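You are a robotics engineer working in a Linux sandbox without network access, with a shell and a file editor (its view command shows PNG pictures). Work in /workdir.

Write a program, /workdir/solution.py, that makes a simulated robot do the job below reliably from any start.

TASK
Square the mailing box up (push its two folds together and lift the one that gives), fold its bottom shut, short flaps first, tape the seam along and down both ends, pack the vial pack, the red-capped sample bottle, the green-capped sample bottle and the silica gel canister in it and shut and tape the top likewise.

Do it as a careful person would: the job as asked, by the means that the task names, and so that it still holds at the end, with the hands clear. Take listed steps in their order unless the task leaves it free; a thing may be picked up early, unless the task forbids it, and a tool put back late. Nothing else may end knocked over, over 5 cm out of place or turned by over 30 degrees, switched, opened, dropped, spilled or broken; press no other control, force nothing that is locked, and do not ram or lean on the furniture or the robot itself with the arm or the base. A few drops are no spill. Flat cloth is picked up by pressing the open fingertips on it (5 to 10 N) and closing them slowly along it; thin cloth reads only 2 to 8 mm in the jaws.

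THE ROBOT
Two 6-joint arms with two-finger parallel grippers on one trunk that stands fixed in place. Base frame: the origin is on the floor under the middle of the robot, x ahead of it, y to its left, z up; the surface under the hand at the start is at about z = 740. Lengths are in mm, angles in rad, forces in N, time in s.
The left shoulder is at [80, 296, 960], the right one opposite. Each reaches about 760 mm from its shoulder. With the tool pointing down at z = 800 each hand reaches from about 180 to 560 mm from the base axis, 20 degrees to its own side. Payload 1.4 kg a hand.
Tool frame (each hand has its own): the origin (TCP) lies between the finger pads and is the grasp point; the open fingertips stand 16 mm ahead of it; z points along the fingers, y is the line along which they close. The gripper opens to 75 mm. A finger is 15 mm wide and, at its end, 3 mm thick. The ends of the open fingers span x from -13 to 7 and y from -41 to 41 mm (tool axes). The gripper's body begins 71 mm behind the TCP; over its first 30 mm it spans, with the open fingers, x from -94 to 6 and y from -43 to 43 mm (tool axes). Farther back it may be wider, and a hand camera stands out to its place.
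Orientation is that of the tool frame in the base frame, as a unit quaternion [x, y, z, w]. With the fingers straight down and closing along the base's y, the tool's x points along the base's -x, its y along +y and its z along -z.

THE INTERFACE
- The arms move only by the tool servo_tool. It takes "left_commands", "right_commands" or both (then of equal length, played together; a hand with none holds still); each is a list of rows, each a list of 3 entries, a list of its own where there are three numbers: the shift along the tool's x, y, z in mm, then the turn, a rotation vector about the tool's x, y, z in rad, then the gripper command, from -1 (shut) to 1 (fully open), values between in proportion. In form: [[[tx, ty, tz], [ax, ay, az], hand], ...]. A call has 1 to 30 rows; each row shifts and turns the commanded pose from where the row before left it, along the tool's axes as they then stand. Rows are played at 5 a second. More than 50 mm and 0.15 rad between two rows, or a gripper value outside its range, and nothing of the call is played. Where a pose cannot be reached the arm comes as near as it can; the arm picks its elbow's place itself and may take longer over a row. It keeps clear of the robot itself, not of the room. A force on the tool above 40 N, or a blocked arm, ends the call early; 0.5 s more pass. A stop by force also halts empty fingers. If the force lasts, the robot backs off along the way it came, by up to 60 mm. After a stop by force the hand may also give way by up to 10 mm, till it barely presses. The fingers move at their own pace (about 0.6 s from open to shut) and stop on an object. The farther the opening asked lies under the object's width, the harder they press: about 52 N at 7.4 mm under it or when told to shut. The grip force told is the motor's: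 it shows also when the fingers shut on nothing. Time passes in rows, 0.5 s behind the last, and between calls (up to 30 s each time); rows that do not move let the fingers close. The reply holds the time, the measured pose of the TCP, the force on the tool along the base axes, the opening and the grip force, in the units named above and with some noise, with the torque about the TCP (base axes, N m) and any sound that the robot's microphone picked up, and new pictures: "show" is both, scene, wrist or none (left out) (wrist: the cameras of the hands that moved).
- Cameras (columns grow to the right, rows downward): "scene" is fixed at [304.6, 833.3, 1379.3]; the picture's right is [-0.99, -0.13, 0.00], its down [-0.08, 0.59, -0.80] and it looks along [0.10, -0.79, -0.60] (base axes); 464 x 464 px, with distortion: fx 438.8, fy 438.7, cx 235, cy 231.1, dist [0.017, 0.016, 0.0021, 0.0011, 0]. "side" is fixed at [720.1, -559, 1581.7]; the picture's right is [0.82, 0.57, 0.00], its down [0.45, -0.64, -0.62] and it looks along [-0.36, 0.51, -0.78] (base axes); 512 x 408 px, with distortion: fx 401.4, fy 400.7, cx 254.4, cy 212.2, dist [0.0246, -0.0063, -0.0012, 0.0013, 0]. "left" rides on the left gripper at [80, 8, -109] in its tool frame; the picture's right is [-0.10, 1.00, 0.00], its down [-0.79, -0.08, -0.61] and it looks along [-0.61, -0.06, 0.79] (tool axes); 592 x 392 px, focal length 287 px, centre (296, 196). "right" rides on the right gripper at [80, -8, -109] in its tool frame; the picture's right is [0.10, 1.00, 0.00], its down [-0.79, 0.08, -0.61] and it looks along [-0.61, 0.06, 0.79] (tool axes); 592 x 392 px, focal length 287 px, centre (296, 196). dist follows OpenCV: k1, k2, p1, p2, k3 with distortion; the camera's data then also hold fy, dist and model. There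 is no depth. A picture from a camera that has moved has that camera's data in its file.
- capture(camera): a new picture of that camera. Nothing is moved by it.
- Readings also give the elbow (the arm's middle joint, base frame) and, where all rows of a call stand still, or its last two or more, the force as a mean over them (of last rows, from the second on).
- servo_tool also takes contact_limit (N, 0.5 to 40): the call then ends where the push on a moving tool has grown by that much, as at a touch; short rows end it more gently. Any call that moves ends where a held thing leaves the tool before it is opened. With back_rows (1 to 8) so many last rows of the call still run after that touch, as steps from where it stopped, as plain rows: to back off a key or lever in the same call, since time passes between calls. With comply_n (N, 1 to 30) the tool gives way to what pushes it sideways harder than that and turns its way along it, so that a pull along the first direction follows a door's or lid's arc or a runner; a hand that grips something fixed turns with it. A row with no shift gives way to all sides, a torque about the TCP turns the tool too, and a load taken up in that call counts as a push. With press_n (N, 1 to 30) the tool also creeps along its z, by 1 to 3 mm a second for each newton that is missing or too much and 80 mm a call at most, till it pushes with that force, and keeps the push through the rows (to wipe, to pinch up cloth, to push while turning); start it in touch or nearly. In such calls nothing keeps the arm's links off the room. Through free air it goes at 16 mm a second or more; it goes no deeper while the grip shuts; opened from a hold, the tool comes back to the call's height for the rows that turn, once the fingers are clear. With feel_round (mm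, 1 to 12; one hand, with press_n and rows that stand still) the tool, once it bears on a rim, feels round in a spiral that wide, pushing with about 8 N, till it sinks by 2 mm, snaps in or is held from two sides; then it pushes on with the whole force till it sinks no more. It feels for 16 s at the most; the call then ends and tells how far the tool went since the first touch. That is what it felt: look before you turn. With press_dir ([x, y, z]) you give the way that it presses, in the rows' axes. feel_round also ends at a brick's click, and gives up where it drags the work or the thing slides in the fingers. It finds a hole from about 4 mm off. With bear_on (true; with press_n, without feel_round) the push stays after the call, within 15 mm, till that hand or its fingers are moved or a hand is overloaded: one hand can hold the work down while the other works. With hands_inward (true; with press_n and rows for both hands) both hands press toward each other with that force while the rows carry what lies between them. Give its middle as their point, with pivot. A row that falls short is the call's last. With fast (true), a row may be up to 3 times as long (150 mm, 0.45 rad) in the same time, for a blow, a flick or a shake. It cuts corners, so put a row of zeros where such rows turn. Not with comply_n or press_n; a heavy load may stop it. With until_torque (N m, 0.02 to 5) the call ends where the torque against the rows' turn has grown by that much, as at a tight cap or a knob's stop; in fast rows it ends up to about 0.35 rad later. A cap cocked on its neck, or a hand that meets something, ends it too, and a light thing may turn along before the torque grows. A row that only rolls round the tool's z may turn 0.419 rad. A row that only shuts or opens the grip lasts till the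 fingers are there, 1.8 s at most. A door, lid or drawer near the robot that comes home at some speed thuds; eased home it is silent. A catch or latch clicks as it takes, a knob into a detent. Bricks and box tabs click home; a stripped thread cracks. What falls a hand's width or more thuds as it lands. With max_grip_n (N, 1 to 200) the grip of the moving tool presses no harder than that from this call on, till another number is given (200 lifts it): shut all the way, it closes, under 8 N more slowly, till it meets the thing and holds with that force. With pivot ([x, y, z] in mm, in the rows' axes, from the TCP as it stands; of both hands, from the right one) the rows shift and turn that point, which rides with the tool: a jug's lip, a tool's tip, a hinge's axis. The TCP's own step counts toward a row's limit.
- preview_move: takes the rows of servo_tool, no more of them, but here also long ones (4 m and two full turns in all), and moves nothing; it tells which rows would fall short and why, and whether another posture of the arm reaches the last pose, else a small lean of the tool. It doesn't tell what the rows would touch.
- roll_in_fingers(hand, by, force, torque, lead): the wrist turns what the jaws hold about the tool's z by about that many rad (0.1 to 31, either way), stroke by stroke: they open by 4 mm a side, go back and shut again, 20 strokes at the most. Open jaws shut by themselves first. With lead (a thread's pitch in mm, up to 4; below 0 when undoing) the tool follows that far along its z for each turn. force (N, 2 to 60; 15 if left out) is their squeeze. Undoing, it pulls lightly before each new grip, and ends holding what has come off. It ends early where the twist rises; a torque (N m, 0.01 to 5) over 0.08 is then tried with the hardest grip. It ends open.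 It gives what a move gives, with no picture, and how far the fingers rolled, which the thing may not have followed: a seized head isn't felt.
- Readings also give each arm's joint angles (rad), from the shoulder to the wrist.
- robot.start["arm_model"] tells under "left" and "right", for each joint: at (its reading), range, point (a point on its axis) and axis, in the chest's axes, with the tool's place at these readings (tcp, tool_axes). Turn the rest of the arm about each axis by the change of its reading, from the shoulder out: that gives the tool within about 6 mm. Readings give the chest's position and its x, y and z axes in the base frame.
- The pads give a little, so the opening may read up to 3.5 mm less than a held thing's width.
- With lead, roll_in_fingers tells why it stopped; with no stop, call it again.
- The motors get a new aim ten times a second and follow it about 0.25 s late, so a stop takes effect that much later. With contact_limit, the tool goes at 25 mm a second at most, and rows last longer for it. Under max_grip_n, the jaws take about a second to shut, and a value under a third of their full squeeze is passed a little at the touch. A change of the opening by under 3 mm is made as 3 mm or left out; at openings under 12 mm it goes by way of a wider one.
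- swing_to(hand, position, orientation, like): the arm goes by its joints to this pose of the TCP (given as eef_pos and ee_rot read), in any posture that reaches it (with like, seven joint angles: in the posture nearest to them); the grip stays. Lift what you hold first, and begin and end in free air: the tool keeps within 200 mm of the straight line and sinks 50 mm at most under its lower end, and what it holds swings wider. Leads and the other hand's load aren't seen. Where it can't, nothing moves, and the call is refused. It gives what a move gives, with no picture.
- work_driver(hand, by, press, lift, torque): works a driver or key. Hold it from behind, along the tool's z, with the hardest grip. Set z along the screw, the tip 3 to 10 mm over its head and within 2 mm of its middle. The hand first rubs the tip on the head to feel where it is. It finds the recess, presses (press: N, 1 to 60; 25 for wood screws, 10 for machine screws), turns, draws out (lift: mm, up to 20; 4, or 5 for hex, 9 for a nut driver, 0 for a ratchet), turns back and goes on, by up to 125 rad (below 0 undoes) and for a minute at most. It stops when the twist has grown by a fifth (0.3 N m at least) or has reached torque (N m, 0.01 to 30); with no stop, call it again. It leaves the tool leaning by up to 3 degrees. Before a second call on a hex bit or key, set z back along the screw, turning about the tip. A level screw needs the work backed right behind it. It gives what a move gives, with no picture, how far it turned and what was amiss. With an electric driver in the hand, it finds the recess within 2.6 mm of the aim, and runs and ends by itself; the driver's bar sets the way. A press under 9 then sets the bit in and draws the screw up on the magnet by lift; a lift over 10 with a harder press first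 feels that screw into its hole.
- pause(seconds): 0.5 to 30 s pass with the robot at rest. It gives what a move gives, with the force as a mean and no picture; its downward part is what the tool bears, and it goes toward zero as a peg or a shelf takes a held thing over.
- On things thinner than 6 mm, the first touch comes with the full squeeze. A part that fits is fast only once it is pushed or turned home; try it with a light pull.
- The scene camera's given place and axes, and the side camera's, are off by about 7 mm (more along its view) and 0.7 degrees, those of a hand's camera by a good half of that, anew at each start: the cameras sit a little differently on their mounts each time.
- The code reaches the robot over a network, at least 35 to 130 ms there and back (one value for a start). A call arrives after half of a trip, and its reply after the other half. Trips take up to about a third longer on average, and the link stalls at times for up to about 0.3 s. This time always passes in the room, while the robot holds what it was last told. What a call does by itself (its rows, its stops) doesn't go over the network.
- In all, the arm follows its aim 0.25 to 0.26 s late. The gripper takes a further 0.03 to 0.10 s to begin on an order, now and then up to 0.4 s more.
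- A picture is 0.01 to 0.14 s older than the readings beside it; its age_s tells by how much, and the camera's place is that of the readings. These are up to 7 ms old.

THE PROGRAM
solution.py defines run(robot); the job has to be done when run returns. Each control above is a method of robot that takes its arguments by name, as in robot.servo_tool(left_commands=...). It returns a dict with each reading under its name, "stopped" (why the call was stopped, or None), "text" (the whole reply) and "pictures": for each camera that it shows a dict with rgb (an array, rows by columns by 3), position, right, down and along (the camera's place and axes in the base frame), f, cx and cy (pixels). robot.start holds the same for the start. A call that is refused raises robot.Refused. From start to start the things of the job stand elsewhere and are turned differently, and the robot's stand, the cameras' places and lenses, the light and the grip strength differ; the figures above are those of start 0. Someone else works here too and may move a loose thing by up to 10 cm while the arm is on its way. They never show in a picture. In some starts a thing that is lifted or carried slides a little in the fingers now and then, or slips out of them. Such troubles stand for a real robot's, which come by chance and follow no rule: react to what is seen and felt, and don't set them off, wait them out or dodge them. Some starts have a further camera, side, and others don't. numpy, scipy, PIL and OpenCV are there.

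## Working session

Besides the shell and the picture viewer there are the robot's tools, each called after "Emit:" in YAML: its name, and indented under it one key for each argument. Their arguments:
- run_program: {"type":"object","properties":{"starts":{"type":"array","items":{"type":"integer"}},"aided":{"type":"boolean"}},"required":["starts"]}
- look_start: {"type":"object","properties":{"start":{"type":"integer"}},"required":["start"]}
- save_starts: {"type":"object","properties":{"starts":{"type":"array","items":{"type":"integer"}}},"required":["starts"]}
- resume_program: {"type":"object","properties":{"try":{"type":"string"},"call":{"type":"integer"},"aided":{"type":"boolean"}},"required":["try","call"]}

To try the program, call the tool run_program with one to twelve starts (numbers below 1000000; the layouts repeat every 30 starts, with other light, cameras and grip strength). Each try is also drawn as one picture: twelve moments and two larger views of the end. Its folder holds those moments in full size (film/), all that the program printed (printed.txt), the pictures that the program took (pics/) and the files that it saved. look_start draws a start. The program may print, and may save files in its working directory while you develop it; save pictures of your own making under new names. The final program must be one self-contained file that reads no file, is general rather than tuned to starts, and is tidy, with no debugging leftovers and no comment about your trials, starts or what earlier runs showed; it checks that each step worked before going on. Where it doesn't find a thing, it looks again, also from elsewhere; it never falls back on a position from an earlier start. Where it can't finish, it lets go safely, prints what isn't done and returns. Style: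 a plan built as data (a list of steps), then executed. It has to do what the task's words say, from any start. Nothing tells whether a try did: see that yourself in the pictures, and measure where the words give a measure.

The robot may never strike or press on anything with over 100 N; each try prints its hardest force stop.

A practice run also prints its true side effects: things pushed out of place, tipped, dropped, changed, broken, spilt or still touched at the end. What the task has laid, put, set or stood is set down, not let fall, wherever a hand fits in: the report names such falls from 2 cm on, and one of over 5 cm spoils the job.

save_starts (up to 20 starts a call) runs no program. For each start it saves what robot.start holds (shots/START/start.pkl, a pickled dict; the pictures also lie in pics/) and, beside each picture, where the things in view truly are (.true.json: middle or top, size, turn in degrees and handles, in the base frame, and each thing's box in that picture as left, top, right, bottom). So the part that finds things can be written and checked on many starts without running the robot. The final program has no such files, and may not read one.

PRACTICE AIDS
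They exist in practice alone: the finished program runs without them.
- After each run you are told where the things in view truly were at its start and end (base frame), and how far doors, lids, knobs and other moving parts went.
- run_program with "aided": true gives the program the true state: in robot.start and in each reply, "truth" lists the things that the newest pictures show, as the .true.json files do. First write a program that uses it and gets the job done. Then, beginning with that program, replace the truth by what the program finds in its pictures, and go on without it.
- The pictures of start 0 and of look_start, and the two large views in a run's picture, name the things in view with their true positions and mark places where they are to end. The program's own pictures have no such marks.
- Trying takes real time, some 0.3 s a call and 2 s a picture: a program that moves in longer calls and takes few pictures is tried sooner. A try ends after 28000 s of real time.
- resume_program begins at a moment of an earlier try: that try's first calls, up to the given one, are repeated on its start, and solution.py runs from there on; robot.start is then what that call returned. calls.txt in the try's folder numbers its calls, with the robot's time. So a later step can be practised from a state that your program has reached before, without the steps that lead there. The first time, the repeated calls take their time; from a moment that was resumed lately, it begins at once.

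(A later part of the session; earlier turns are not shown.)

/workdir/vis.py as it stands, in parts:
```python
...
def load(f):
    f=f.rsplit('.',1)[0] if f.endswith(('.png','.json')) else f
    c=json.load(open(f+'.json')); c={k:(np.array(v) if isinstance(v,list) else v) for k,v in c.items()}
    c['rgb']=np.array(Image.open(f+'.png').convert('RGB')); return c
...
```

```bash
cd /workdir && cat exp/sq.py exp/stand.py exp/fold2.py exp/gun.py exp/flip.py
```

```text
def square(b,top,verbose=True):
    C,u,w=boxframe(b)
    RL=tilted(u,w,30); RR=tilted(u,w,-12); out=lambda R:R[:,1]*np.sign(R[:,1]@u)
    rt=lambda p,R,g=75:tip(p,R)-out(R)*g/2
    b.move(left=(tip(C-225*u+40*Z,RL),RL,-1),right=(rt(C+225*u+40*Z,RR),RR,1),step=40)
    b.move(left=(tip(C-225*u-4*Z,RL),RL),right=(rt(C+225*u-4*Z,RR),RR),step=8)
    for F in (20,26,31):
        b.move(left=b.push('left',tip(C-208*u,RL),RL,F*u-3*Z),right=b.push('right',rt(C+202*u,RR),RR,-F*u-1*Z),step=12,hold=2)
        b.move(right=b.push('right',rt(C+201*u+28*Z,RR),RR,-F*u+1*Z),step=6,hold=2)
        if wallang(snap(b,f'F{F}'))>6: break
    H=C+35*u+3.5*Z
    def cradle(ph,F,lift=0):
        a=np.radians(ph); td=max(12,ph/2) if ph<90 else 90-ph/2; t=np.radians(td); R=tilted(u,w,-td)
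        e=u*np.cos(a)+Z*np.sin(a); K=H+170*e+3.5*Z+u*(3.5*np.tan(np.pi/2-a/2) if td>=90-ph else 2)
        I=K-u*(75*np.sin(a+t)/np.sin(a) if td>=90-ph else 75/np.cos(t))
        return b.push('right',tip(I+out(R)*37.5,R)+lift*Z,R,F)
    for ph,F in ((20,16),(30,10),(45,7),(60,5),(75,4)):
        b.move(left=b.push('left',tip(C-208*u,RL),RL,F*u-3*Z),right=cradle(ph,-F*u,5),step=10,hold=1)
        if verbose: snap(b,f'ph{ph} F{F}')
    b.move(right=cradle(92,-6*Z-2*u),step=10); snap(b,'cr')
    b.move(left=(tip(C-240*u+20*Z,RL),RL),step=10); b.move(left=(V(300,330,950),D))
    for ph in range(100,top+1,10):
        b.move(right=cradle(ph,-6*Z-1*u),step=10)
        if verbose or ph==top: snap(b,f'ph{ph}')
    b.move(right=[cradle(ph,-1*Z) for ph in range(top,99,-10)],step=10); snap(b,'back')
    p,R=b.cmd['right']; b.move(right=(p+25*u+40*Z,R),step=8); snap(b,'rel')
def stand(b,O,yaw0,c1,yaw1,over=5):
    h='left'; T=axes(rz(-32)@V(1,0,0),y=Z); t=V(-135.5+25,20,85)
    def at(th,f,extra=0,lift=0,back=0):
        B=rz(yaw0+(yaw1-yaw0)*f)@ry(th); a=np.radians(th); c=O[:2]+(np.array(c1)-O[:2])*f
        P=V(*c,740+135.5*np.sin(a)+87*np.cos(a)+lift); R=B@ry(extra)@T
        return P+B@t-back*R[:,2],R
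    p,R=at(0,0,22,0,55); b.jmove(left=(V(300,260,1050),rz(-20)@ry(-20)@R,0)); b.jmove(left=(p+V(-10,0,70),R)); b.move(left=(p,R)); snap(b,"pre")
    b.move(left=at(0,0,22,5),step=10,hold=1); b.grip(h,-1); snap(b,'pinched')
    b.move(left=[at(th,th/90,max(over,22-th/2),15) for th in (15,30,45,60,75,90)],step=15,ang=.1)
    b.move(left=at(90,1,over/2,-3),step=6,hold=1); snap(b,'down')
    b.grip(h,0); b.move(left=at(90,1,0,20,70),step=15); snap(b,'free')
SG={'left':-1,'right':1}
def onflap(hinge,n,th,t,kap,r=68,gap=0):
    """both fingertips on the outer face of a flap at angle th; the tool leans t outward and is turned kap about the flap's normal"""
    a=np.radians(th); tt=np.radians(t); e=n*np.sin(a)+Z*np.cos(a); N=-n*np.cos(a)+Z*np.sin(a)
    R=rot(N,np.radians(kap))@axes(n*np.sin(tt)-Z*np.cos(tt),x=-n); gam=np.radians(43-t); P=hinge+r*e
    if a<gam: P=P+N*(85-r)*np.tan(gam-a)
    return P+(2+gap)*N-R@V(np.interp(th+t,(80,100),(-13,7)),0,16),R,N,hinge+r*e
def hinges(b,end='bottom',cams=('side','scene')):
    T=snap(b,'hinges',cams,False); H={}
    for n in ('left','right','front','back'):
        t=T.get(f'mailing box {n} {end} flap')
        if t: H[n]=(np.array(t['pivot']),np.array(t['axis']),t['now'])
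    return H
def frame(H):
    O=(H['front'][0]+H['back'][0])/2; d=H['front'][1]*np.sign(H['front'][1][1]); print('O',O,'az',np.degrees(np.arctan2(d[1],d[0])).round()); return O,unit(d*[1,1,0])
def foldpair(b,cfg,top=135,r=68,verbose=True,g=0.2,lead=16):
    tl=lambda th:np.interp(th,(0,45,90,135),(12,24,38,32))
    def at(h,th,gap=0,F=0):
        hg,nn,kap=cfg[h]; p,R,N,P=onflap(hg,nn,th,tl(th),np.interp(th,(0,45,90,135),kap),r,gap)
        return b.push(h,p,R,-F*N,P)+(g,)
    grid=np.arange(-10,160,2.)
    tab={h:np.array([at(h,t)[0] for t in grid]) for h in cfg}
    meas=lambda h:float(grid[np.argmin(np.linalg.norm(tab[h]-b.pose(h)[0],axis=1))])
    for h in cfg: print([round(b.arm[h].room(*at(h,th,0,5)[:2])) for th in range(0,136,15)])
    b.jmove(**{h:(at(h,0,30)[0]+15*Z,at(h,0,30)[1],g) for h in cfg})
    b.move(**{h:at(h,0,12) for h in cfg},step=12); snap(b,'ready')
    F={h:2. for h in cfg}; th=0
    for i in range(22):
        b.move(**{h:at(h,th,0,F[h]) for h in cfg},step=8,hold=1); m={h:meas(h) for h in cfg}
        if verbose: snap(b,f'th{th:.0f} m{list(m.values())} F{np.array(list(F.values()))}',hands=False)
        for h in cfg: F[h]=float(np.clip(F[h]+.2*(th-m[h]),1,14))
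        if min(m.values())>top-6: break
        th=min(top,np.mean(list(m.values()))+lead)
    b.move(**{h:[at(h,t,3) for t in range(int(th),79,-15)] for h in cfg},step=12,hold=1); snap(b,f'back')
    b.move(**{h:(b.cmd[h][0]+40*Z-20*cfg[h][1],None) for h in cfg})
def longpair(b,O,d,top=92,r=66,dwell=10):
    n=np.cross(Z,d)   # toward the robot
    cfg={'left':(O-85*n+12*d,n,-d),'right':(O+85*n-12*d,-n,d)}
    def at(h,th,gap=0,F=0):
        hg,nn,al=cfg[h]; a=np.radians(th); t=np.radians(55); e=nn*np.sin(a)+Z*np.cos(a); N=-nn*np.cos(a)+Z*np.sin(a)
        R=axes(al*np.sin(t)-Z*np.cos(t),x=-al); P=hg+r*e
        return b.push(h,P+(2+gap+np.interp(th,(0,30,90),(7,3,0)))*N-R@V(7,0,16),R,-F*N,P)+(-1,)
    for h in cfg: print([round(b.arm[h].room(*at(h,th,0,3)[:2])) for th in range(0,91,15)])
    b.move(**{h:(b.cmd[h][0]*[1,1,0]+1045*Z+50*-cfg[h][2],None,-1) for h in cfg})
    b.jmove(**{h:(at(h,0,25)[0]+40*Z,at(h,0,25)[1]) for h in cfg}); b.move(**{h:at(h,0,15) for h in cfg},step=12); snap(b,'ready')
    for th in (15,30,45,60,75,top):
        b.move(**{h:at(h,th,0,np.interp(th,(0,60,90),(2,4,6))) for h in cfg},step=8,hold=1); snap(b,f'th{th}')
    b.take(b.r.pause(seconds=dwell))
    b.move(**{h:[at(h,t,3) for t in (75,60,45)] for h in cfg},step=12)
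    b.move(**{h:(b.cmd[h][0]+30*Z-90*cfg[h][2],None) for h in cfg}); snap(b,'free',('side','scene'))
def holdseam(b,O,d,s=75,F=14,up=0):
    t=np.radians(55); R=axes(-d*np.sin(t)-Z*np.cos(t),x=d); P=O+s*d+(2+up)*Z
    return b.push('left',P-R@V(7,0,16),R,-F*Z,P)+(1,)
def sideflap(hg,n,al,th,r=70,gap=0,t=50):
    a=np.radians(th); t=np.radians(t); e=n*np.sin(a)+Z*np.cos(a); N=-n*np.cos(a)+Z*np.sin(a)
    R=axes(al*np.sin(t)-Z*np.cos(t),x=-al); P=hg+r*e
    return P+(2+gap+np.interp(th,(0,30,90),(10,4,0)))*N-R@V(7,0,16),R,N,P
def pair(b,fn,top,g,dwell=10,lead=14,verbose=True,back=45,F0=3):
    def at(h,th,gap=0,F=0):
        p,R,N,P=fn[h](th,gap); return b.push(h,*b.arm[h].fit(p,R),-F*N,P)+(g[h],)
    grid=np.arange(-10,top+25,2.); tab={h:np.array([at(h,t)[0] for t in grid]) for h in fn}
    meas=lambda h:float(grid[np.argmin(np.linalg.norm(tab[h]-b.pose(h)[0],axis=1))])
    b.jmove(**{h:(at(h,0,25)[0]+35*Z,at(h,0,25)[1],g[h]) for h in fn})
    b.move(**{h:at(h,0,12) for h in fn},step=12); snap(b,'ready')
    F={h:F0 for h in fn}; th=8
    for i in range(22):
        b.move(**{h:at(h,th,0,F[h]) for h in fn},step=8,hold=1); m={h:meas(h) for h in fn}
        if verbose: snap(b,f'th{th:.0f} m{list(m.values())} F{np.array(list(F.values()))}',hands=False)
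        for h in fn: F[h]=float(np.clip(F[h]+.18*(th-m[h]),1,14))
        if min(m.values())>top-6: break
        th=min(top,np.mean(list(m.values()))+lead)
    b.take(b.r.pause(seconds=dwell))
    b.move(**{h:[at(h,t,4) for t in range(int(th),back-1,-15)] for h in fn},step=12,hold=1)
def longpair(b,O,d):
    n=np.cross(Z,d)
    b.move(left=(b.cmd['left'][0]*[1,1,0]+1045*Z+50*d,None,-1),right=(b.cmd['right'][0]*[1,1,0]+1045*Z-20*d,None))
    pair(b,{'left':lambda th,gap:sideflap(O-85*n+15*d,n,-d,th,70,gap),'right':lambda th,gap:onflap(O+85*n-10*d,-n,th,np.interp(th,(0,45,90),(15,28,45)),0,68,gap)},94,{'left':-1,'right':.4},back=34)
    b.move(left=(b.cmd['left'][0]+30*Z+90*d,None),right=(b.cmd['right'][0]+50*Z+20*n,None)); snap(b,'free')
def rollflap(b,O,d,side,top=78,pitch=20,V0=7):
    n=np.cross(Z,d)*side; hg=O-85*n; ax=np.cross(Z,n); a=np.radians(pitch); R0=axes(-d*np.cos(a)-Z*np.sin(a),x=-Z)
    def at(th,back=0,F=0,lead=0):
        M=rot(ax,np.radians(th)); R=rot(ax,np.radians(th+lead))@R0; p=hg+M@(102*d+58*Z)-back*R[:,2]
        return b.push('left',p,R,-F*Z)
    print([round(b.arm['left'].room(*at(th))) for th in range(0,91,15)])
    b.jmove(left=at(0,60)+(0,)); b.move(left=at(0),step=12,hold=1); b.grip('left',-1); snap(b,'pinch')
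    for th in (15,30,45,60,top):
        b.move(left=at(th,0,V0,5),step=8,ang=.08,hold=1); snap(b,f'th{th} w{b.last["left_width"]}')
    b.take(b.r.pause(seconds=10))
    b.move(left=[at(60,0,3),at(46,0,1)],step=10,hold=1); b.grip('left',-.4); b.move(left=at(46,60),step=12); snap(b,'free')
def holdseam(b,O,d,s=75,F=14,up=0,t=55,H=0):
    t=np.radians(t); R=axes(-d*np.sin(t)-Z*np.cos(t),x=d); P=O+s*d+(2+up)*Z
    return b.push('left',P-R@V(7,0,16),R,-F*Z+H*d,P)+(1,)
def rollflap(b,O,d,side,top=78,pitch=20,V0=7,to=None):
    def at(th,back=0,F=0,lead=0,up=0):
        n=np.cross(Z,d)*side; hg=O-85*n; ax=np.cross(Z,n); a=np.radians(pitch); R0=axes(-d*np.cos(a)-Z*np.sin(a),x=-Z)
        M=rot(ax,np.radians(th)); R=rot(ax,np.radians(th+lead))@R0; p=hg+M@(102*d+58*Z)-back*R[:,2]+up*Z
        return b.push('left',p,R,-F*Z)
    b.jmove(left=at(0,60)+(0,)); b.move(left=at(0),step=12,hold=1); b.grip('left',-1); snap(b,'pinch',hands=False)
    if to is not None:
        O0,a0=O,np.degrees(np.arctan2(d[1],d[0])); W=[]
        for f in np.linspace(0,1,5): O=O0+(to[0]-O0)*f; d=rz(a0+(to[1]-a0)*f)@V(1,0,0); W.append(at(0,up=4))
        b.move(left=W+[at(0)],step=12,ang=.06,hold=2); O,d=frame(hinges(b))
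    print([round(b.arm['left'].room(*at(th))) for th in range(0,91,15)])
    b.move(left=[at(th,0,V0,5) for th in (0,15,30,45,60,top)],step=8,ang=.08,hold=1); snap(b,f'w{b.last["left_width"]}',hands=False)
    b.take(b.r.pause(seconds=10))
    b.move(left=[at(60,0,3),at(46,0,1)],step=10,hold=1); b.grip('left',-.4); b.move(left=at(46,60),step=12)
def sidehold(b,O,d,F=20,up=0,s=30,n=-64,lean=45,hd=-60,xs=1,H=0,g=1):
    h=rz(hd)@d; R=axes(-h*np.sin(np.radians(lean))-Z*np.cos(np.radians(lean)),x=h*xs); P=O+s*d+n*np.cross(Z,d)+(2+up)*Z
    return b.push('left',P-R@V(7*xs,0,16),R,-F*Z+H*d,P)+(g,)
def gunR(d,lam):
    l=np.radians(lam); X=-Z*np.cos(l)-d*np.sin(l); Y=-d*np.cos(l)+Z*np.sin(l); return np.c_[X,Y,np.cross(X,Y)]
def gtool(gx,flip,gam=0,gz=0):
    g=np.radians(gam); return V(gx,-17,gz),axes(V(np.sin(g),0,-np.cos(g)),x=V(1 if flip else -1,0,0))
def gunpose(b,cams=('right',)):
    for c in cams: b.cap(c)
    g=b.truth['blue tape gun']; return np.array(g['centre']),rz(g['yaw'])
def flipgun(b,gx=-62):
    b.jmove(right=(V(430,-400,900),D,1)); c,G=gunpose(b); t,T=gtool(-70,0)
    b.move(right=[(c+G@t+60*Z,G@T),(c+G@t,G@T)],step=15); b.grip('right',-1)
    G2=rz(70); c2=V(480,-400,769)-G2@V(35,7.5,0)
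    b.move(right=[(c+G@t+70*Z,G@T),(c2+G2@t+70*Z,G2@T)],step=15)
    b.move(right=(c2+G2@t,G2@T),step=8,hold=1); b.grip('right',1)
    b.move(right=(c2+G2@t+100*Z,G2@T)); c,G=gunpose(b); t,T=gtool(gx,1)
    b.jmove(right=(c+G@t+70*Z,G@T)); b.move(right=(c+G@t,G@T),step=15); b.grip('right',-1); gunpose(b)
    b.move(right=(c+G@t+150*Z,G@T),step=15); gunpose(b,('side','right'))
    return t,T
ROLLER=V(141.5,-50.5,0)
def gp(roller,d,lam,t,T):
    G=gunR(d,lam); return roller+G@(t-ROLLER),G@T
def gpush(b,roller,d,lam,t,T,F=V(0,0,0),W=5.3):
    G=gunR(d,lam); p,R=gp(roller,d,lam,t,T); com=roller+G@(V(20,-5,-5)-ROLLER)
    return b.arm['right'].push(p,R,F+W*Z,roller,np.cross(com-roller,W*Z)/1000)
def grep(b,tag,t,T):
    p,R=b.pose('right'); G=R@T.T; n0=len(b.log)
    print(tag,'roller',p+G@(ROLLER-t),'X',G[:,0]*57.3,'F',b.F('right'),'M',b.last['right_ft_torque'],b.last['right_width'],b.last.get('sound',''))
SEEN=set()
def news(b):
    for n,x in b.truth.items():
        if n not in SEEN or 'tape' in n:
            if 'flap' not in n and 'wall' not in n: print('   ',{k:v for k,v in x.items() if k not in('box','handles')})
            SEEN.add(n)
class Gun:
    def __init__(s,b,O,d): s.b,s.O,s.d=b,O,d; s.t,s.T=gtool(-62,1); s.off=V(0,0,0); s.W=4.6
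    def where(s):
        p,R=s.b.pose('right'); G=R@s.T.T; r=p+G@(ROLLER-s.t)-s.O; d=s.d
        return V(r@d,r@np.cross(Z,d),r[2]),np.degrees(np.arctan2(-G[:,0]@d,-G[2,0]))
    def at(s,x,z,lam,Fd=0,Fz=0,n=0): return gpush(s.b,s.O+x*s.d+z*Z+n*np.cross(Z,s.d),s.d,lam,s.t,s.T,Fd*s.d-Fz*Z,s.W)
    def go(s,x,z,lam,Fd=0,Fz=0,tag='',cams=(),step=8,n=0,**k):
        s.b.move(right=s.at(x,z,lam,Fd,Fz,n),step=step,ang=.06,hold=3,**k); w,l=s.where()
        print(tag,(x,z,lam,Fd,Fz),'->',w.round(),l.round(),'F',s.b.F('right').round(),'M',s.b.last['right_ft_torque'],s.b.last.get('sound',''))
        if cams: snap(s.b,'  ',cams,False)
        for n,x in s.b.truth.items():
            if n not in SEEN and 'flap' not in n and 'wall' not in n: print('NEW',x); SEEN.add(n)
    def track(s,cam='side'):
        s.b.cap(cam); T={t['name'].replace('mailing box ',''):t for t in s.b.log[-1][0]['truth']}
        m=T.get('mailing box')
        if m:
            d=rz(m['yaw'])@V(1,0,0); d*=np.sign(d@s.d); c=np.array(m['centre']); n=np.cross(Z,d); O=c-85*n*np.sign((c-s.O)@n); O[2]=s.O[2]
            print('      box moved',(O-s.O).round(),' '.join(f"{short(n)}={t['now']:.0f}" for n,t in T.items() if 'now' in t and ('front' in n or 'back' in n) and 'flap' in n)); s.O,s.d=O,d
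def gtrue(b,O,d):
    from scipy.optimize import least_squares
    t=b.truth['blue tape gun']; c=np.array(t['centre']); v=np.array(t['handles'][0])-c; G0=b.pose('right')[1]@gtool(-62,1)[1].T
    def res(w):
        G=expm(w)@G0; hz=np.hypot(*G[:2,0])
        return np.r_[(G@V(-94,-16.8,0)-v)/.5,(np.degrees(np.arccos(G[2,2]))-t['tilt'])/.4,((np.degrees(np.arctan2(G[1,0],G[0,0]))-t['yaw']+180)%360-180)*hz/.4,w/.05]
    G=expm(least_squares(res,np.zeros(3)).x)@G0; r=c+G@ROLLER-O; n=np.cross(Z,d)
    return V(r@d,r@n,r[2]).round(),'lam/skew/tilt',np.degrees(V(np.arctan2(-G[:,0]@d,-G[2,0]),G[:,2]@d,G[2,2])).round()
class Gun(Gun):
    def go(s,x,z,lam,Fd=0,Fz=0,step=8,n=0,**k):
        n0=len(s.b.log); s.b.quiet=True; s.b.move(right=s.at(x,z,lam,Fd,Fz,n),step=step,ang=.06,hold=3,**k); w,l=s.where(); s.b.quiet=False
        h=[l[7:] for e in s.b.log[n0:] for l in e[0]['text'].split('\n') if l.startswith('heard')]
        print((x,n,z,lam,Fd,Fz),'->',w.round(),'true',*gtrue(s.b,s.O,s.d),'F',s.b.F('right').round(),*h); return ' '.join(h)
def parkleft(b):
    p,R=b.pose('left'); b.move(left=[(p+15*Z,R),(p+40*Z+60*rz(110)@V(1,0,0),R)]); b.jmove(left=(V(200,600,900),rz(60)@D))
class Gun(Gun):
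    dn=0; dl=0
    def go(s,x,z,lam,Fd=0,Fz=0,step=8,n=0,**k):
        n0=len(s.b.log); s.b.quiet=True; s.b.move(right=s.at(x,z,lam+s.dl,Fd,Fz,n+s.dn),step=step,ang=.06,hold=2,**k); w,l=s.where(); s.b.quiet=False
        h=[l[7:] for e in s.b.log[n0:] for l in e[0]['text'].split('\n') if l.startswith('heard')]; t=gtrue(s.b,s.O,s.d); s.true=t[0]
        s.dn-=.6*(t[0][1]+2-n); s.dl-=.5*(t[2][0]-lam)
        print((x,z,lam,Fd,Fz),'->',w.round(),t[0],t[2],'F',s.b.F('right').round(),*h); return ' '.join(h)
class Gun(Gun):
    ds=0; dt=0; skew=0; tilt=0
    def at(s,x,z,lam,Fd=0,Fz=0,n=0):
        r=s.O+x*s.d+z*Z+n*np.cross(Z,s.d); G=rz(-s.ds)@rot(s.d,np.radians(s.dt))@gunR(s.d,lam); com=r+G@(V(20,-5,-5)-ROLLER)
        return s.b.arm['right'].push(r+G@(s.t-ROLLER),G@s.T,Fd*s.d-Fz*Z+s.W*Z,r,np.cross(com-r,s.W*Z)/1000)
    def go(s,*a,**k):
        h=super().go(*a,**k); t=gtrue(s.b,s.O,s.d)[2]; s.ds-=.5*(t[1]-s.skew); s.dt-=.5*(t[2]-s.tilt); return h
def sqpose(h,P,d,pitch,beta,xs,F=0,b=None):
    """fingertips on the end wall at P; the tool is pitched about d (90 = down, 0 = away from the robot) and leans beta inward"""
    w=-d if h=='left' else d; f=np.cross(d,Z); a=np.radians(pitch); e=f*np.cos(a)-Z*np.sin(a); be=np.radians(beta)
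    R=axes(e*np.cos(be)+w*np.sin(be),x=xs*(w*np.cos(be)-e*np.sin(be)))
    p=P-123.5*w-R@V(7 if xs>0 else -13 if beta<90 else 0,0,16)
    return p,R,w
def prod(b,h,P,lean=32,F=0,up=0):
    r=unit((P-b.arm[h].base)*[1,1,0]); R=axes(r*np.sin(np.radians(lean))-Z*np.cos(np.radians(lean)),x=-r)
    return b.push(h,P+up*Z-R@V(0,0,16),R,-F*Z,P)+(-1,)
def slide(b,O,az,O1,az1,F=6,s=80):
    SG={'left':1,'right':-1}; at=lambda h,f,F,up=0:prod(b,h,O+(O1-O)*f+SG[h]*s*(rz(az+(az1-az)*f)@V(1,0,0)),32,F,up)
    b.jmove(**{h:at(h,0,0,50) for h in SG}); b.move(**{h:[at(h,0,0,5),at(h,0,F)] for h in SG},step=10,hold=1); snap(b,'on')
    b.move(**{h:[at(h,f,F) for f in np.linspace(0,1,5)] for h in SG},step=8,hold=2); snap(b,'moved')
    b.move(**{h:[at(h,1,0),at(h,1,0,40)] for h in SG},step=12)
def tipover(b,O,az,c1,F=9,beta=55,g=.5):
    """O: middle of the closed top"""
    c0=O-93*Z; L=V(-25,0,38)
    def at(h,th,F=0,gap=0,lift=0):
        f=th/90; a=np.radians(th); c=c0+(c1-c0)*f; c[2]=740+94*np.cos(a)+87*np.sin(a)+lift; B=rz((az-90)*(1-f))@ry(th)
        p,R,w=sqpose(h,c+B@L,B[:,1],23+th,beta,-1); return b.push(h,p-gap*w,R,F*w,p+16*R[:,2])+(g,)
    H=('left','right')
    b.move(**{h:(at(h,0,0,60)[0]+110*Z,None,g) for h in H}); b.jmove(**{h:at(h,0,0,40) for h in H}); b.move(**{h:at(h,0,0,8) for h in H}); snap(b,'near')
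    b.move(**{h:at(h,0,F) for h in H},step=8,hold=2); snap(b,'squeezed')
    b.move(**{h:at(h,0,F,0,25) for h in H},step=8,hold=1); snap(b,'lifted')
    for th in (15,30,45,60,75,90): b.move(**{h:at(h,th,F,0,25) for h in H},step=12,ang=.08); snap(b,f'th{th}')
    b.move(**{h:at(h,90,F,0,-3) for h in H},step=8,hold=1); snap(b,'down')
    b.move(**{h:at(h,90,0,30) for h in H},step=10); snap(b,'free')
```

```bash
cd /workdir && for f in e12 e19 e20 e21 e22 e27; do echo "### $f"; cat exp/$f.py; done; cat mk pic col.py vis.py
```

```text
### e12
def main(b):
    H=hinges(b); O,d=frame(H); O[2]-=4
    cfg={'left':(O+120*d,-d,0),'right':(O-120*d,d,-5)}
    tl=lambda th:np.interp(th,(90,135,170),(38,28,4))
    def at(h,th,gap=0,F=0):
        hg,nn,kap=cfg[h]; p,R,N,P=onflap(hg,nn,th,tl(th),kap,60,gap)
        return b.push(h,p,R,-F*N,P)
    b.move(**{h:at(h,70,10) for h in cfg})
    for top,dw in ((135,10),(150,0),(165,0),(165,10)):
        b.move(**{h:[at(h,t,0,3) for t in range(75,top+1,15)] for h in cfg},step=12,hold=2)
        if dw: b.take(b.r.pause(seconds=dw))
        snap(b,f'{top}')
        b.move(**{h:[at(h,t,3) for t in range(top,59,-15)] for h in cfg},step=12,hold=2); snap(b,f'back',hands=False)
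    b.move(**{h:(b.cmd[h][0]+40*Z-20*cfg[h][1],None) for h in cfg})
    b.take(b.r.pause(seconds=20)); snap(b,'later',hands=False)
### e19
def main(b):
    H=hinges(b); O,d=frame(H)
    b.move(left=(b.cmd['left'][0]*[1,1,0]+1045*Z+120*d,None),right=[(b.cmd['right'][0]*[1,1,0]+1030*Z-40*d,None),(V(380,-400,1020),None)])
    rollflap(b,O,d,1,to=(V(445,-105,O[2]),135)); O,d=frame(hinges(b))
    rollflap(b,O,d,-1); O,d=frame(hinges(b))
    t,T=flipgun(b)
    b.jmove(right=(V(450,-450,1080),rz(20)@ry(-60)@D))
    p,R,g=holdseam(b,O,d,75,0,75); b.jmove(left=(p+70*d,R,g)); b.move(left=(p,R))
    for up,F in ((30,3),(10,6),(0,14)): b.move(left=holdseam(b,O,d,75,F,up),step=8,hold=1)
    b.move(left=[holdseam(b,O,d,80,14,0,40),holdseam(b,O,d,85,20,0,30,-3)],step=10,hold=2)
    O,d=frame(hinges(b)); g=Gun(b,O,d); b.jmove(right=g.at(-175,20,-35)); g.go(-160,-55,-40,step=20)
### e20
def main(b):
    O=V(433.5,-111,927); d=rz(136)@V(1,0,0); g=Gun(b,O,d); b.cap('side'); g.track()
    g.go(-165,-50,-40); g.go(-165,-50,-40)
    g.go(-138,-52,-40,3.5); g.go(-138,-42,-40,3.5); g.go(-138,-20,-40,3.5); g.go(-138,-5,-40,3.5); x0=g.where()[0][0]
    for z in range(3,50,5):
        g.go(-138,z,-40,3.5)
        if g.where()[0][0]>x0+11: break
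    g.go(-112,14,-35,2,4); g.go(-95,14,-25,1,7); g.go(-70,14,-10,0,8);  g.go(-40,14,0,0,8); g.go(-10,14,5,0,8)
    p,R=b.pose('left'); b.move(left=[(p+15*Z,R)]); b.move(left=sidehold(b,g.O,g.d,0,25)); g.track()
    for F in (4,10,16): b.move(left=sidehold(b,g.O,g.d,F),step=10,hold=1)
    b.rep('left'); g.track()
    for x in (20,50,80): g.go(x,14,10,0,8)
    g.go(105,14,30,0,7); g.go(115,14,48,0,6); g.track(); b.cap('scene')
### e21
def main(b):
    O=V(433.5,-111,927); d=rz(136)@V(1,0,0); g=Gun(b,O,d); b.cap('side'); g.track()
    c=b.cmd['right']; a=g.at(-10,14,5,0,8); g.dn=float((c[0]-a[0])@np.cross(Z,d)); print('dn',g.dn)
    g.go(-10,14,5,0,8)
    sh=lambda F,up=0,H=0:sidehold(b,g.O,g.d,F,up,60,-70,60,-60,-1,H,-1)
    p,R=b.pose('left'); b.move(left=[(p+20*Z,R)]); b.move(left=[(p+45*Z,R,-1)]); b.jmove(left=sh(0,40)); b.move(left=sh(0,15)); g.track()
    for F in (4,9,14): b.move(left=sh(F),step=10,hold=1)
    b.rep('left'); g.track()
    for x in (20,50,80): g.go(x,14,10,0,8)
    g.go(105,14,30,0,7); g.go(115,14,48,0,6); g.track(); b.cap('scene')
### e22
def main(b):
    O=V(430.5,-109,927); d=rz(136)@V(1,0,0); g=Gun(b,O,d); b.cap('side'); g.track()
    g.dn=-14; g.dl=0; g.ds=-4; g.skew=0; g.dt=-3
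    b.move(left=sidehold(b,g.O,g.d,15,0,60,-70,60,-60,-1,3,-1),step=10)
    g.go(134,0,65,-2,0); g.go(134,-5,74,-2,0); g.go(134,-12,74,-3,0)
    for z in (-12,-25,-35): g.go(134,z,74,-6,0)
    for z in (-48,-60): g.go(134,z,62,-6,0)
    g.track(); b.cap('scene')
    for lam in (50,40,34,28,20): 
        h=g.go(134,-60,lam,-4,0)
        if 'snap' in h: break
    g.go(170,-60,25,0,0); g.go(200,40,15,0,0); g.track(); b.cap('scene')
### e27
SG={"left":-1,"right":1}
def bp(b):
    T={}
    for c in('side','scene'): b.cap(c); T.update({t['name'].replace('mailing box ',''):t for t in b.log[-1][0]['truth']})
    f=T.get('front bottom flap') or T.get('front top flap'); k=T.get('back wall') or T.get('left wall') or T.get('right wall'); m=T['mailing box']
    d=np.array(f['axis']); d*=np.sign(d[1]); u=np.array(k['axis']); u*=np.sign(u@(np.array(f['pivot'])-m['centre']))*(1 if 'bottom' in f['name'] else -1); B=axes(u,y=d)
    return np.array(m['centre'])+B@V(85,0,51),B
def slide(b,O,az,O1,az1,F=5,s=85):
    S={'left':1,'right':-1}; pt=lambda h,f:O+(O1-O)*f+S[h]*s*(rz(az+(az1-az)*f)@V(1,0,0)); at=lambda h,f,F,up=0,e=0:prod(b,h,pt(h,f)+e,22,F,up)
    tipat=lambda h:b.pose(h)[0]+16*b.pose(h)[1][:,2]
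    b.jmove(**{h:at(h,0,0,40) for h in S}); b.move(**{h:[at(h,0,0,5),at(h,0,F)] for h in S},step=10,hold=1); e={h:0 for h in S}; e0={h:tipat(h)-pt(h,0) for h in S}
    b.move(**{h:[at(h,f,F) for f in np.linspace(0,1,5)] for h in S},step=8,hold=1)
    for i in range(3):
        for h in S: e[h]=e[h]+(pt(h,1)+e0[h]-tipat(h))*[1,1,0]
        b.move(**{h:at(h,1,F,0,e[h]) for h in S},step=6,hold=1); print(e)
    b.move(**{h:[at(h,1,F),at(h,1,0),at(h,1,0,40)] for h in S},step=12)
def main(b):
    H=('left','right'); beta=78; F=11
    b.move(**{h:(b.cmd[h][0]+110*Z,None,-1) for h in H})
    O,B0=bp(b); slide(b,O+2*Z,90+np.degrees(rv(B0))[2],V(480,0,929),90)
    O,B0=bp(b); az=90+np.degrees(rv(B0))[2]; print(O,az); P0=O+B0@V(-60,0,-50)
    def at(h,P,az,th,F=0,gap=0):
        p,R,w=sqpose(h,P,rz(az)@V(1,0,0),50,beta,1); R=R@rz(SG[h]*(th-128)); T=P-124.5*w
        return b.push(h,T-gap*w-16*R[:,2],R,F*w+(F>0)*.6*Z,T)+(-1,)
    for th in (0,90): print([np.degrees(b.arm[h].ik(*at(h,P0,az,th,F)[:2])[0]).round() for h in H])
    go=lambda *a,step=8,**k:b.move(**{h:at(h,*a) for h in H},step=step,ang=.08,hold=1)
    def rep(t):
        O1,B=bp(b); o=''
        for h in H: p,R=b.pose(h); o+=f" {h[0]} {(B.T@(p+R@V(0,0,16)-O1)).round()} F{b.F(h).round()}"
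        print(t,O1.round(),np.degrees(rv(B)).round(),o)
    b.jmove(**{h:at(h,P0+110*Z,az,0,0,40) for h in H})
    go(P0,az,0,0,30,step=20); go(P0,az,0,0,5); rep('near'); go(P0,az,0,F); rep('sq')
    P1=V(440,0,958)
    for f in (.2,.4,.6,.8,1): go(P0+(P1-P0)*f,az+(90-az)*f,75*f,F); rep(f)
    go(V(450,0,920),90,85,F); rep('dn'); go(V(455,0,882),90,90,F); rep('dn'); go(V(455,0,887),90,90,0,30); rep('free')
#!/usr/bin/env python3
# mk file [run call]
import sys,pickle,glob,py_compile
s=open('/workdir/lib.py').read()+open(sys.argv[1]).read()
if len(sys.argv)>2:
    d=glob.glob(f'/workdir/runs/{int(sys.argv[2]):03d}_*')[0]; n=int(sys.argv[3]); L=pickle.load(open(d+'/log.pkl','rb'))
    base=L[0][0].get('_base',0); T={}
    for e in L[:n-base+1]:
        for t in e[0].get('truth') or []: T[t['name'].replace('mailing box ','')]=t
    e=L[n-base]; print(d,e[0].get('time_s'),open(d+'/calls.txt').read().split('\n')[n-1])
    s+=f"\nRESUME={repr(({h:(c[0].tolist(),c[1].tolist()) for h,c in e[1].items()},{h:float(g) for h,g in e[2].items()},T))}\nBASE={n}\n"
open('/workdir/solution.py','w').write(s); py_compile.compile('/workdir/solution.py',doraise=True)
#!/usr/bin/env python3
# pic run cam cols scale [crop] [slice a:b]
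import sys,glob,subprocess
d=glob.glob(f'/workdir/runs/{int(sys.argv[1]):03d}_*')[0]; fs=sorted(f for c in sys.argv[2].split(',') for f in glob.glob(d+f'/pics/*_{c}.png') if '/000_' not in f)
crop=sys.argv[5] if len(sys.argv)>5 and sys.argv[5]!='-' else ''
if len(sys.argv)>6: fs=eval(f'fs[{sys.argv[6]}]') if ':' in sys.argv[6] else [fs[int(i)] for i in sys.argv[6].split(',')]
subprocess.run(['/workdir/mont.py','/workdir/tmp/m.png',sys.argv[3],sys.argv[4]]+[f+('@'+crop if crop else '') for f in fs]); print(len(fs))
exec(open('/workdir/lib.py').read()); exec(open('/workdir/exp/gun.py').read()); exec(open('/workdir/exp/fold2.py').read())
AL=Arm(V(60,300,959.8)); AR=Arm(V(60,-300,959.8))
def seg(a,b,r,n=6): return np.c_[np.linspace(a,b,n),np.full(n,r)]
def body(A,p,R):
    q,_=A.ik(p,R); p,R,P,ax=A.fk(q,True); B,S,E,J,W,_=P; T=lambda *v:p+R@V(*v)
    a=q[1]+q[2]-np.pi/2; r=V(np.cos(q[0]),np.sin(q[0]),0); up=r*np.sin(a)+Z*np.cos(a)
    return {'upper':seg(S,E,45),'fore':seg(E+55*up,J,45),'wrist':seg(J,W,48,3),'motor':seg(W,T(-44,0,-110),38,3),
      'palm':np.vstack([seg(T(-75,y,-88),T(-10,y,-88),22,3) for y in(-25,25)]),'fing':np.vstack([seg(T(-3,y,10),T(-15,y,-60),10,4) for y in (-40,40)]),'cam':seg(T(0,0,-125),T(80,0,-109),14,3)}
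def gunbody(roller,G):
    T=lambda *v:roller+G@(V(*v)-ROLLER)
    return {'handle':seg(T(-145,-17,0),T(-20,-17,0),20),'roll':np.array([[*T(35+28*np.cos(a),7.5+28*np.sin(a),0),30] for a in np.arange(0,6.28,.785)]),'nose':seg(T(90,-35,0),T(135,-45,0),28,3)}
def clear(a,b):
    return min((float((np.linalg.norm(x[:,None,:3]-y[None,:,:3],axis=2)-x[:,None,3]-y[None,:,3]).min()),i,j) for i,x in a.items() for j,y in b.items())
import numpy as np, json, cv2
from PIL import Image
def load(f):
    f=f.rsplit('.',1)[0] if f.endswith(('.png','.json')) else f
    c=json.load(open(f+'.json')); c={k:(np.array(v) if isinstance(v,list) else v) for k,v in c.items()}
    c['rgb']=np.array(Image.open(f+'.png').convert('RGB')); return c
def proj(c,P):
    M=np.array([c['right'],c['down'],c['along']]); X=(np.asarray(P,float)-c['position'])@M.T
    x,y=X[...,0]/X[...,2],X[...,1]/X[...,2]
    if 'dist' in c:
        k1,k2,p1,p2,k3=c['dist']; r=x*x+y*y; k=1+k1*r+k2*r*r+k3*r**3
        x,y=x*k+2*p1*x*y+p2*(r+2*x*x),y*k+p1*(r+2*y*y)+2*p2*x*y
    return np.stack([c['f']*x+c['cx'],c.get('fy',c['f'])*y+c['cy']],-1)
def ortho(c,o,u,v,W,H,s):
    a,b=np.meshgrid(np.arange(W)-W/2,np.arange(H)-H/2)
    P=np.array(o)+a[...,None]*np.array(u)/s+b[...,None]*np.array(v)/s
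    m=proj(c,P).astype(np.float32); return cv2.remap(c['rgb'],m[...,0],m[...,1],cv2.INTER_CUBIC)
def grid(im,s,step=20):
    im=im.copy(); H,W=im.shape[:2]
    for k in range(-400,401,step):
        x=int(W/2+k*s); y=int(H/2+k*s)
        for kk in range(-400,401,step): cv2.circle(im,(x,int(H/2+kk*s)),1,(0,255,0),-1)
        cv2.putText(im,str(k),(x-8,10),0,.3,(255,255,0)); cv2.putText(im,str(-k),(0,y+3),0,.3,(255,255,0))
    return im
```

View /workdir/start0/pics/000_scene.png

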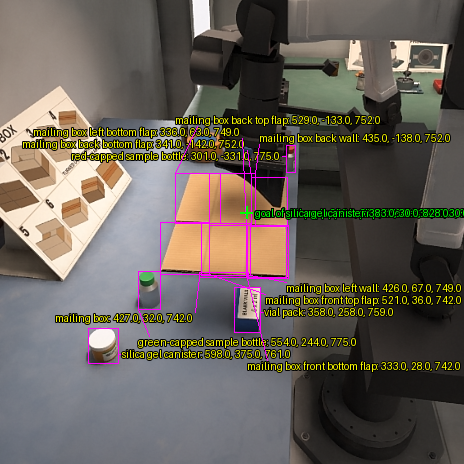

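View /workdir/start0/pics/000_side.png

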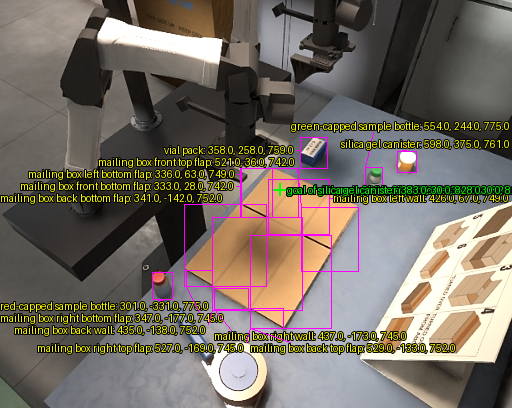

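```bash
cd /workdir && ls shots/0 shots/0/pics; cat shots/0/pics/*scene.true.json | head -c 5000; ls runs | tail -5; ls runs/062*; tail -30 runs/062*/printed.txt
```

```text
shots/0:
pics
start.pkl

shots/0/pics:
000_left.json
000_left.png
000_left.true.json
000_right.json
000_right.png
000_right.true.json
000_scene.json
000_scene.png
000_scene.true.json
000_side.json
000_side.png
000_side.true.json
{"time_s": 0.0, "things": [{"name": "mailing box", "centre": [427.0, 32.0, 742.0], "size": [240.0, 101.0, 4.0], "yaw": -87.0, "tilt": 0, "foot_top_z": [740.0, 743.0], "box": [199, 272, 248, 277]}, {"name": "vial pack", "centre": [358.0, 258.0, 759.0], "size": [80.0, 45.0, 38.0], "yaw": -87.0, "tilt": 0, "foot_top_z": [740.0, 778.0], "box": [234, 287, 260, 332]}, {"name": "mailing box inside", "top": [383.0, 30.0, 828.0], "size": [228.0, 158.0], "yaw": -87.0}, {"name": "red-capped sample bottle", "centre": [301.0, -331.0, 775.0], "size": [38.0, 38.0, 70.0], "yaw": -74.0, "tilt": 0, "foot_top_z": [740.0, 810.0], "box": [286, 145, 295, 172]}, {"name": "green-capped sample bottle", "centre": [554.0, 244.0, 775.0], "size": [38.0, 38.0, 70.0], "yaw": 61.0, "tilt": 0, "foot_top_z": [740.0, 810.0], "box": [138, 271, 160, 309]}, {"name": "silica gel canister", "centre": [598.0, 375.0, 761.0], "size": [44.0, 44.0, 42.0], "yaw": -93.0, "tilt": 0, "foot_top_z": [740.0, 782.0], "box": [88, 328, 118, 363]}, {"name": "mailing box back bottom flap", "centre": [341.0, -142.0, 752.0], "handles": [[309.0, -183.0, 752.0]], "moves": "turns", "axis": [0.05, -1.0, 0.0], "pivot": [385.0, -140.0, 752.0], "now": 0.0, "shut_open": [90.0, 0.0], "box": [251, 177, 287, 226]}, {"name": "mailing box right bottom flap", "centre": [347.0, -177.0, 745.0], "handles": [[311.0, -151.0, 744.0]], "moves": "turns",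 "axis": [-0.05, 1.0, -0.03], "pivot": [390.0, -175.0, 745.0], "now": -0.0, "shut_open": [90.0, 0.0]}, {"name": "mailing box back wall", "centre": [435.0, -138.0, 752.0], "moves": "turns", "axis": [-1.0, -0.05, 0.0], "pivot": [441.0, -258.0, 750.0], "now": 178.0, "shut_open": [90.0, 0.0], "box": [209, 173, 255, 225]}, {"name": "mailing box right wall", "centre": [437.0, -173.0, 745.0], "moves": "turns", "axis": [-1.0, -0.05, 0.0], "pivot": [433.0, -88.0, 743.0], "now": 2.0, "shut_open": [90.0, 0.0]}, {"name": "mailing box front bottom flap", "centre": [333.0, 28.0, 742.0], "handles": [[297.0, 65.0, 742.0]], "moves": "turns", "axis": [-0.05, 1.0, 0.0], "pivot": [377.0, 30.0, 742.0], "now": 0.0, "shut_open": [90.0, 0.0], "box": [247, 225, 288, 278]}, {"name": "mailing box left bottom flap", "centre": [336.0, 63.0, 749.0], "handles": [[302.0, 34.0, 750.0]], "moves": "turns", "axis": [0.05, -1.0, 0.03], "pivot": [379.0, 65.0, 749.0], "now": 0.0, "shut_open": [90.0, 0.0], "box": [246, 225, 286, 277]}, {"name": "mailing box left wall", "centre": [426.0, 67.0, 749.0], "moves": "turns", "axis": [-1.0, -0.05, 0.0], "pivot": [430.0, -18.0, 750.0], "now": 2.0, "shut_open": [90.0, 0.0], "box": [201, 223, 250, 275]}, {"name": "mailing box back top flap", "centre": [529.0, -133.0, 752.0], "handles": [[564.0, -132.0, 752.0]], "moves": "turns", "axis": [-0.05, 1.0, 0.0], "pivot": [486.0, -135.0, 752.0], "now": 0.0, "shut_open": [90.0, 0.0], "box": [175, 173, 220, 223]}, {"name": "mailing box right top flap", "centre": [527.0, -169.0, 745.0], "handles": [[561.0, -167.0, 745.0]], "moves": "turns", "axis": [0.05, -1.0, 0.03], "pivot": [484.0, -171.0, 745.0], "now": -0.0, "shut_open": [90.0, 0.0]}, {"name": "mailing box front top flap", "centre": [521.0, 36.0, 742.0], "handles": [[556.0, 38.0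, 742.0]], "moves": "turns", "axis": [0.05, -1.0, 0.0], "pivot": [478.0, 34.0, 742.0], "now": 0.0, "shut_open": [90.0, 0.0], "box": [160, 222, 209, 274]}]}060_start0
061_start0
062_start0
063_start0
064_start0
calls.txt
film
film.png
log.pkl
pics
printed.txt
solution.py
{'left': array([13.6,  4.6,  0. ]), 'right': array([-4.3,  4.1,  0. ])}
{'left': array([16.2,  5.6,  0. ]), 'right': array([-9.2,  5.1,  0. ])}
{'left': array([16.8,  5.7,  0. ]), 'right': array([-13.6,   5.8,   0. ])}
[474.6  -4.5 927. ] 95.76788889791415
[array([ -6.,  22., 141., -46., -74.,  16.]), array([  2.,  34., 109.,  34.,  86., -73.])]
[array([ -3.,  37., 133., -46., -74., -68.]), array([ 1., 48., 97., 39., 83.,  9.])]
near [475.  -4. 927.] [0. 0. 6.]  l [-60. 130. -46.] F[0. 0. 1.] r [ -62. -132.  -52.] F[-3.  2. -1.]
sq [476.  -3. 928.] [0. 0. 6.]  l [-64. 123. -46.] F[-4.  7. -2.] r [ -65. -124.  -49.] F[-3. -4.  0.]
0.2 [486.  -4. 934.] [-0.  5.  6.]  l [-65. 124. -44.] F[-3.  9. -1.] r [ -67. -123.  -48.] F[-4. -5. -0.]
0.4 [497.  -1. 942.] [-0. 12.  6.]  l [-65. 124. -43.] F[-6.  8.  1.] r [ -71. -124.  -49.] F[-4. -4. -2.]
0.6 [508.   2. 947.] [-1. 19.  6.]  l [-66. 124. -40.] F[-2.  8.  1.] r [ -74. -124.  -51.] F[  6. -12.  -4.]
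0.8 [517.   7. 947.] [-2. 30.  7.]  l [-65. 123. -37.] F[-4.  9.  1.] r [ -76. -126.  -54.] F[ 2. -9. -1.]
1 [521.  12. 939.] [-2. 45.  8.]  l [-66. 123. -35.] F[-4.  9.  1.] r [ -79. -126.  -59.] F[ 1. -7. -2.]
dn [528.  13. 926.] [-4. 47.  8.]  l [-64. 123. -34.] F[-3.  6.  5.] r [ -76. -127.  -63.] F[-2. -9.  3.]
dn [530.  11. 925.] [-3. 48.  7.]  l [-39. 123. -57.] F[-2.  5.  6.] r [ -61. -127.  -77.] F[-1. -6.  7.]
free [557.  31. 830.] [-11.  89.  11.]  l [-60. 145. -71.] F[-2. -2.  0.] r [ -60. -154. -147.] F[-1.  1. -0.]
```

```bash
cd /workdir
cat > tmp/c1.py <<'E'
import pickle,json,numpy as np,cv2,glob
np.set_printoptions(precision=2,suppress=True,linewidth=200)
from vis import *
for s in range(30):
    st=pickle.load(open(f'shots/{s}/start.pkl','rb')); P=st['pictures']
    T={}
    for f in glob.glob(f'shots/{s}/pics/*.true.json'):
        for t in json.load(open(f))['things']: T[t['name']]=t
    c=P['scene']; 
    print(s,'scene',np.round(c['position']).astype(int),c['rgb'].shape[:2],round(c['f']),c.get('model'),'side' in P and np.round(P['side']['position']).astype(int),'hand',P['left']['rgb'].shape[:2],round(P['left']['f']),P['left'].get('model'),P['right'].get('model'),T['mailing box']['foot_top_z'] if 'mailing box' in T else None, round(st['chest position'][2]))
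print(st.keys()); print({k:v for k,v in P['left'].items() if k!='rgb'})
E
python3 tmp/c1.py 2>&1 || (cd /workdir && PYTHONPATH=. python3 tmp/c1.py)
```

```text
0 scene [ 305  833 1379] (464, 464) 439 radial [ 720 -559 1582] hand (392, 592) 287 None None [740.0, 743.0] 960
1 scene [ -13 -891 2190] (464, 464) 620 radial [ 626 -453 1621] hand (392, 592) 287 None None [740.0, 743.0] 960
2 scene [ 235 -778 1344] (464, 464) 387 radial [ 558  775 1347] hand (392, 592) 287 None None [740.0, 743.0] 960
3 scene [ 174  644 1503] (464, 464) 502 radial [ 685 -494 1573] hand (392, 592) 287 None None [740.0, 743.0] 960
4 scene [ 290  709 1560] (464, 464) 481 radial [ 843 -696 1807] hand (392, 592) 287 None None [740.0, 743.0] 960
5 scene [ 754 -401 1646] (464, 464) 403 radial [  82 -739 1918] hand (392, 592) 287 None None [740.0, 743.0] 960
6 scene [ 329 -625 1484] (464, 464) 454 radial [ 508  716 1574] hand (392, 592) 287 None None [740.0, 743.0] 960
7 scene [ 318   18 1868] (464, 464) 369 radial [  73 -694 1384] hand (392, 592) 287 None None [740.0, 743.0] 960
8 scene [ 345  843 1424] (464, 464) 422 radial [ 329 -513 1582] hand (392, 592) 287 None None [740.0, 743.0] 960
9 scene [-416 1110 1888] (464, 464) 620 radial [ 169  789 1353] hand (392, 592) 287 None None [740.0, 743.0] 960
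10 scene [ 258 -647 1536] (464, 464) 485 radial [  155 -1156  2077] hand (392, 592) 287 None None None 960
11 scene [-196 1115 1806] (464, 464) 620 radial [ 257 -695 1499] hand (392, 592) 287 None None [740.0, 743.0] 960
12 scene [ 808  668 1495] (464, 464) 475 radial [ 231  955 1789] hand (392, 592) 287 None None [740.0, 743.0] 960
13 scene [ 359 -626 1505] (464, 464) 443 radial [ 454  756 1505] hand (392, 592) 287 None None [740.0, 743.0] 960
14 scene [ 304 -659 1598] (464, 464) 478 radial [ 475  621 1612] hand (392, 592) 287 None None [740.0, 743.0] 960
15 scene [ 241 -534 1644] (464, 464) 445 radial [ 838 -362 1644] hand (392, 592) 287 None None [740.0, 743.0] 960
16 scene [ 163 -692 1986] (464, 464) 592 radial [ 844  527 1686] hand (392, 592) 287 None None [740.0, 743.0] 960
17 scene [ 174 -639 1572] (464, 464) 491 radial [ 745  426 1572] hand (392, 592) 287 None None [740.0, 743.0] 960
18 scene [ -22 -948 1532] (464, 464) 620 radial [ 501  743 1374] hand (392, 592) 287 None None [740.0, 744.0] 960
19 scene [ 710  -21 1745] (464, 464) 482 radial [ 149 -760 1411] hand (392, 592) 287 None None None 960
20 scene [ 855  478 1604] (464, 464) 362 radial [ 238 -804 1790] hand (392, 592) 287 None None [740.0, 743.0] 960
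21 scene [  24  469 1654] (464, 464) 442 radial [ 102 -731 1924] hand (392, 592) 287 None None [740.0, 743.0] 960
22 scene [ 318 -462 1621] (464, 464) 440 radial [ 801  865 1362] hand (392, 592) 287 None None [740.0, 743.0] 960
23 scene [ 619  907 1825] (464, 464) 620 radial [ 143 -879 1803] hand (392, 592) 287 None None None 960
24 scene [ 368  645 1597] (464, 464) 445 radial [ 599 -856 1754] hand (392, 592) 287 None None [740.0, 743.0] 960
25 scene [ 115  616 1650] (464, 464) 461 radial [ 730  515 1650] hand (392, 592) 287 None None [740.0, 743.0] 960
26 scene [ 296 -855 1426] (464, 464) 403 radial [ 786  709 1469] hand (392, 592) 287 None None [740.0, 743.0] 960
27 scene [ 225  687 1622] (464, 464) 520 radial [ 803  889 1882] hand (392, 592) 287 None None [740.0, 743.0] 960
28 scene [1018   39 1362] (464, 464) 371 radial [  29 -134 1830] hand (392, 592) 287 None None [740.0, 743.0] 960
29 scene [ 138 1020 1576] (464, 464) 620 radial [ 323 -614 1584] hand (392, 592) 287 None None [740.0, 743.0] 960
dict_keys(['stopped', 'text', 'time_s', 'left_eef_pos', 'left_ee_rot', 'left_contact_force', 'left_ft_torque', 'left_width', 'left_grip_force', 'left_joint angles', 'left_elbow', 'right_eef_pos', 'right_ee_rot', 'right_contact_force', 'right_ft_torque', 'right_width', 'right_grip_force', 'right_joint angles', 'right_elbow', 'chest position', 'chest axes', 'pictures', 'arm_model'])
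{'position': array([ 214.3,  162.5, 1093.3]), 'right': array([0.1 , 0.99, 0.  ]), 'down': array([ 0.79, -0.08,  0.61]), 'along': array([ 0.61, -0.06, -0.79]), 'f': 286.9, 'cx': 296.0, 'cy': 196.0, 'age_s': 0.026}
```

```bash
cd /workdir && cat mont.py && ./mont.py tmp/m.png 4 0.6 $(for s in 1 3 5 7 9 12 13 18 20 23 26 28; do echo shots/$s/pics/000_right.png; done)
```

```text
#!/usr/bin/env python3
# mont.py out cols scale files...   (file may end in @rot180 or @x0,y0,x1,y1)
import sys
from PIL import Image, ImageDraw
import os
if os.path.exists(sys.argv[1]): os.remove(sys.argv[1])
out,cols,sc=sys.argv[1],int(sys.argv[2]),float(sys.argv[3]); ims=[]
for f in sys.argv[4:]:
    f,*o=f.split('@'); im=Image.open(f).convert('RGB')
    for k in o:
        if k=='r': im=im.rotate(180)
        else: im=im.crop(tuple(map(int,k.split(','))))
    im=im.resize((int(im.width*sc),int(im.height*sc)),Image.LANCZOS)
    ImageDraw.Draw(im).text((3,3),f.split('/')[-1][:-4],fill=(255,255,0)); ims.append(im)
w=max(i.width for i in ims);h=max(i.height for i in ims)
W=Image.new('RGB',(w*cols,h*((len(ims)+cols-1)//cols)))
for k,i in enumerate(ims): W.paste(i,(k%cols*w,k//cols*h))
W.save(out)
```

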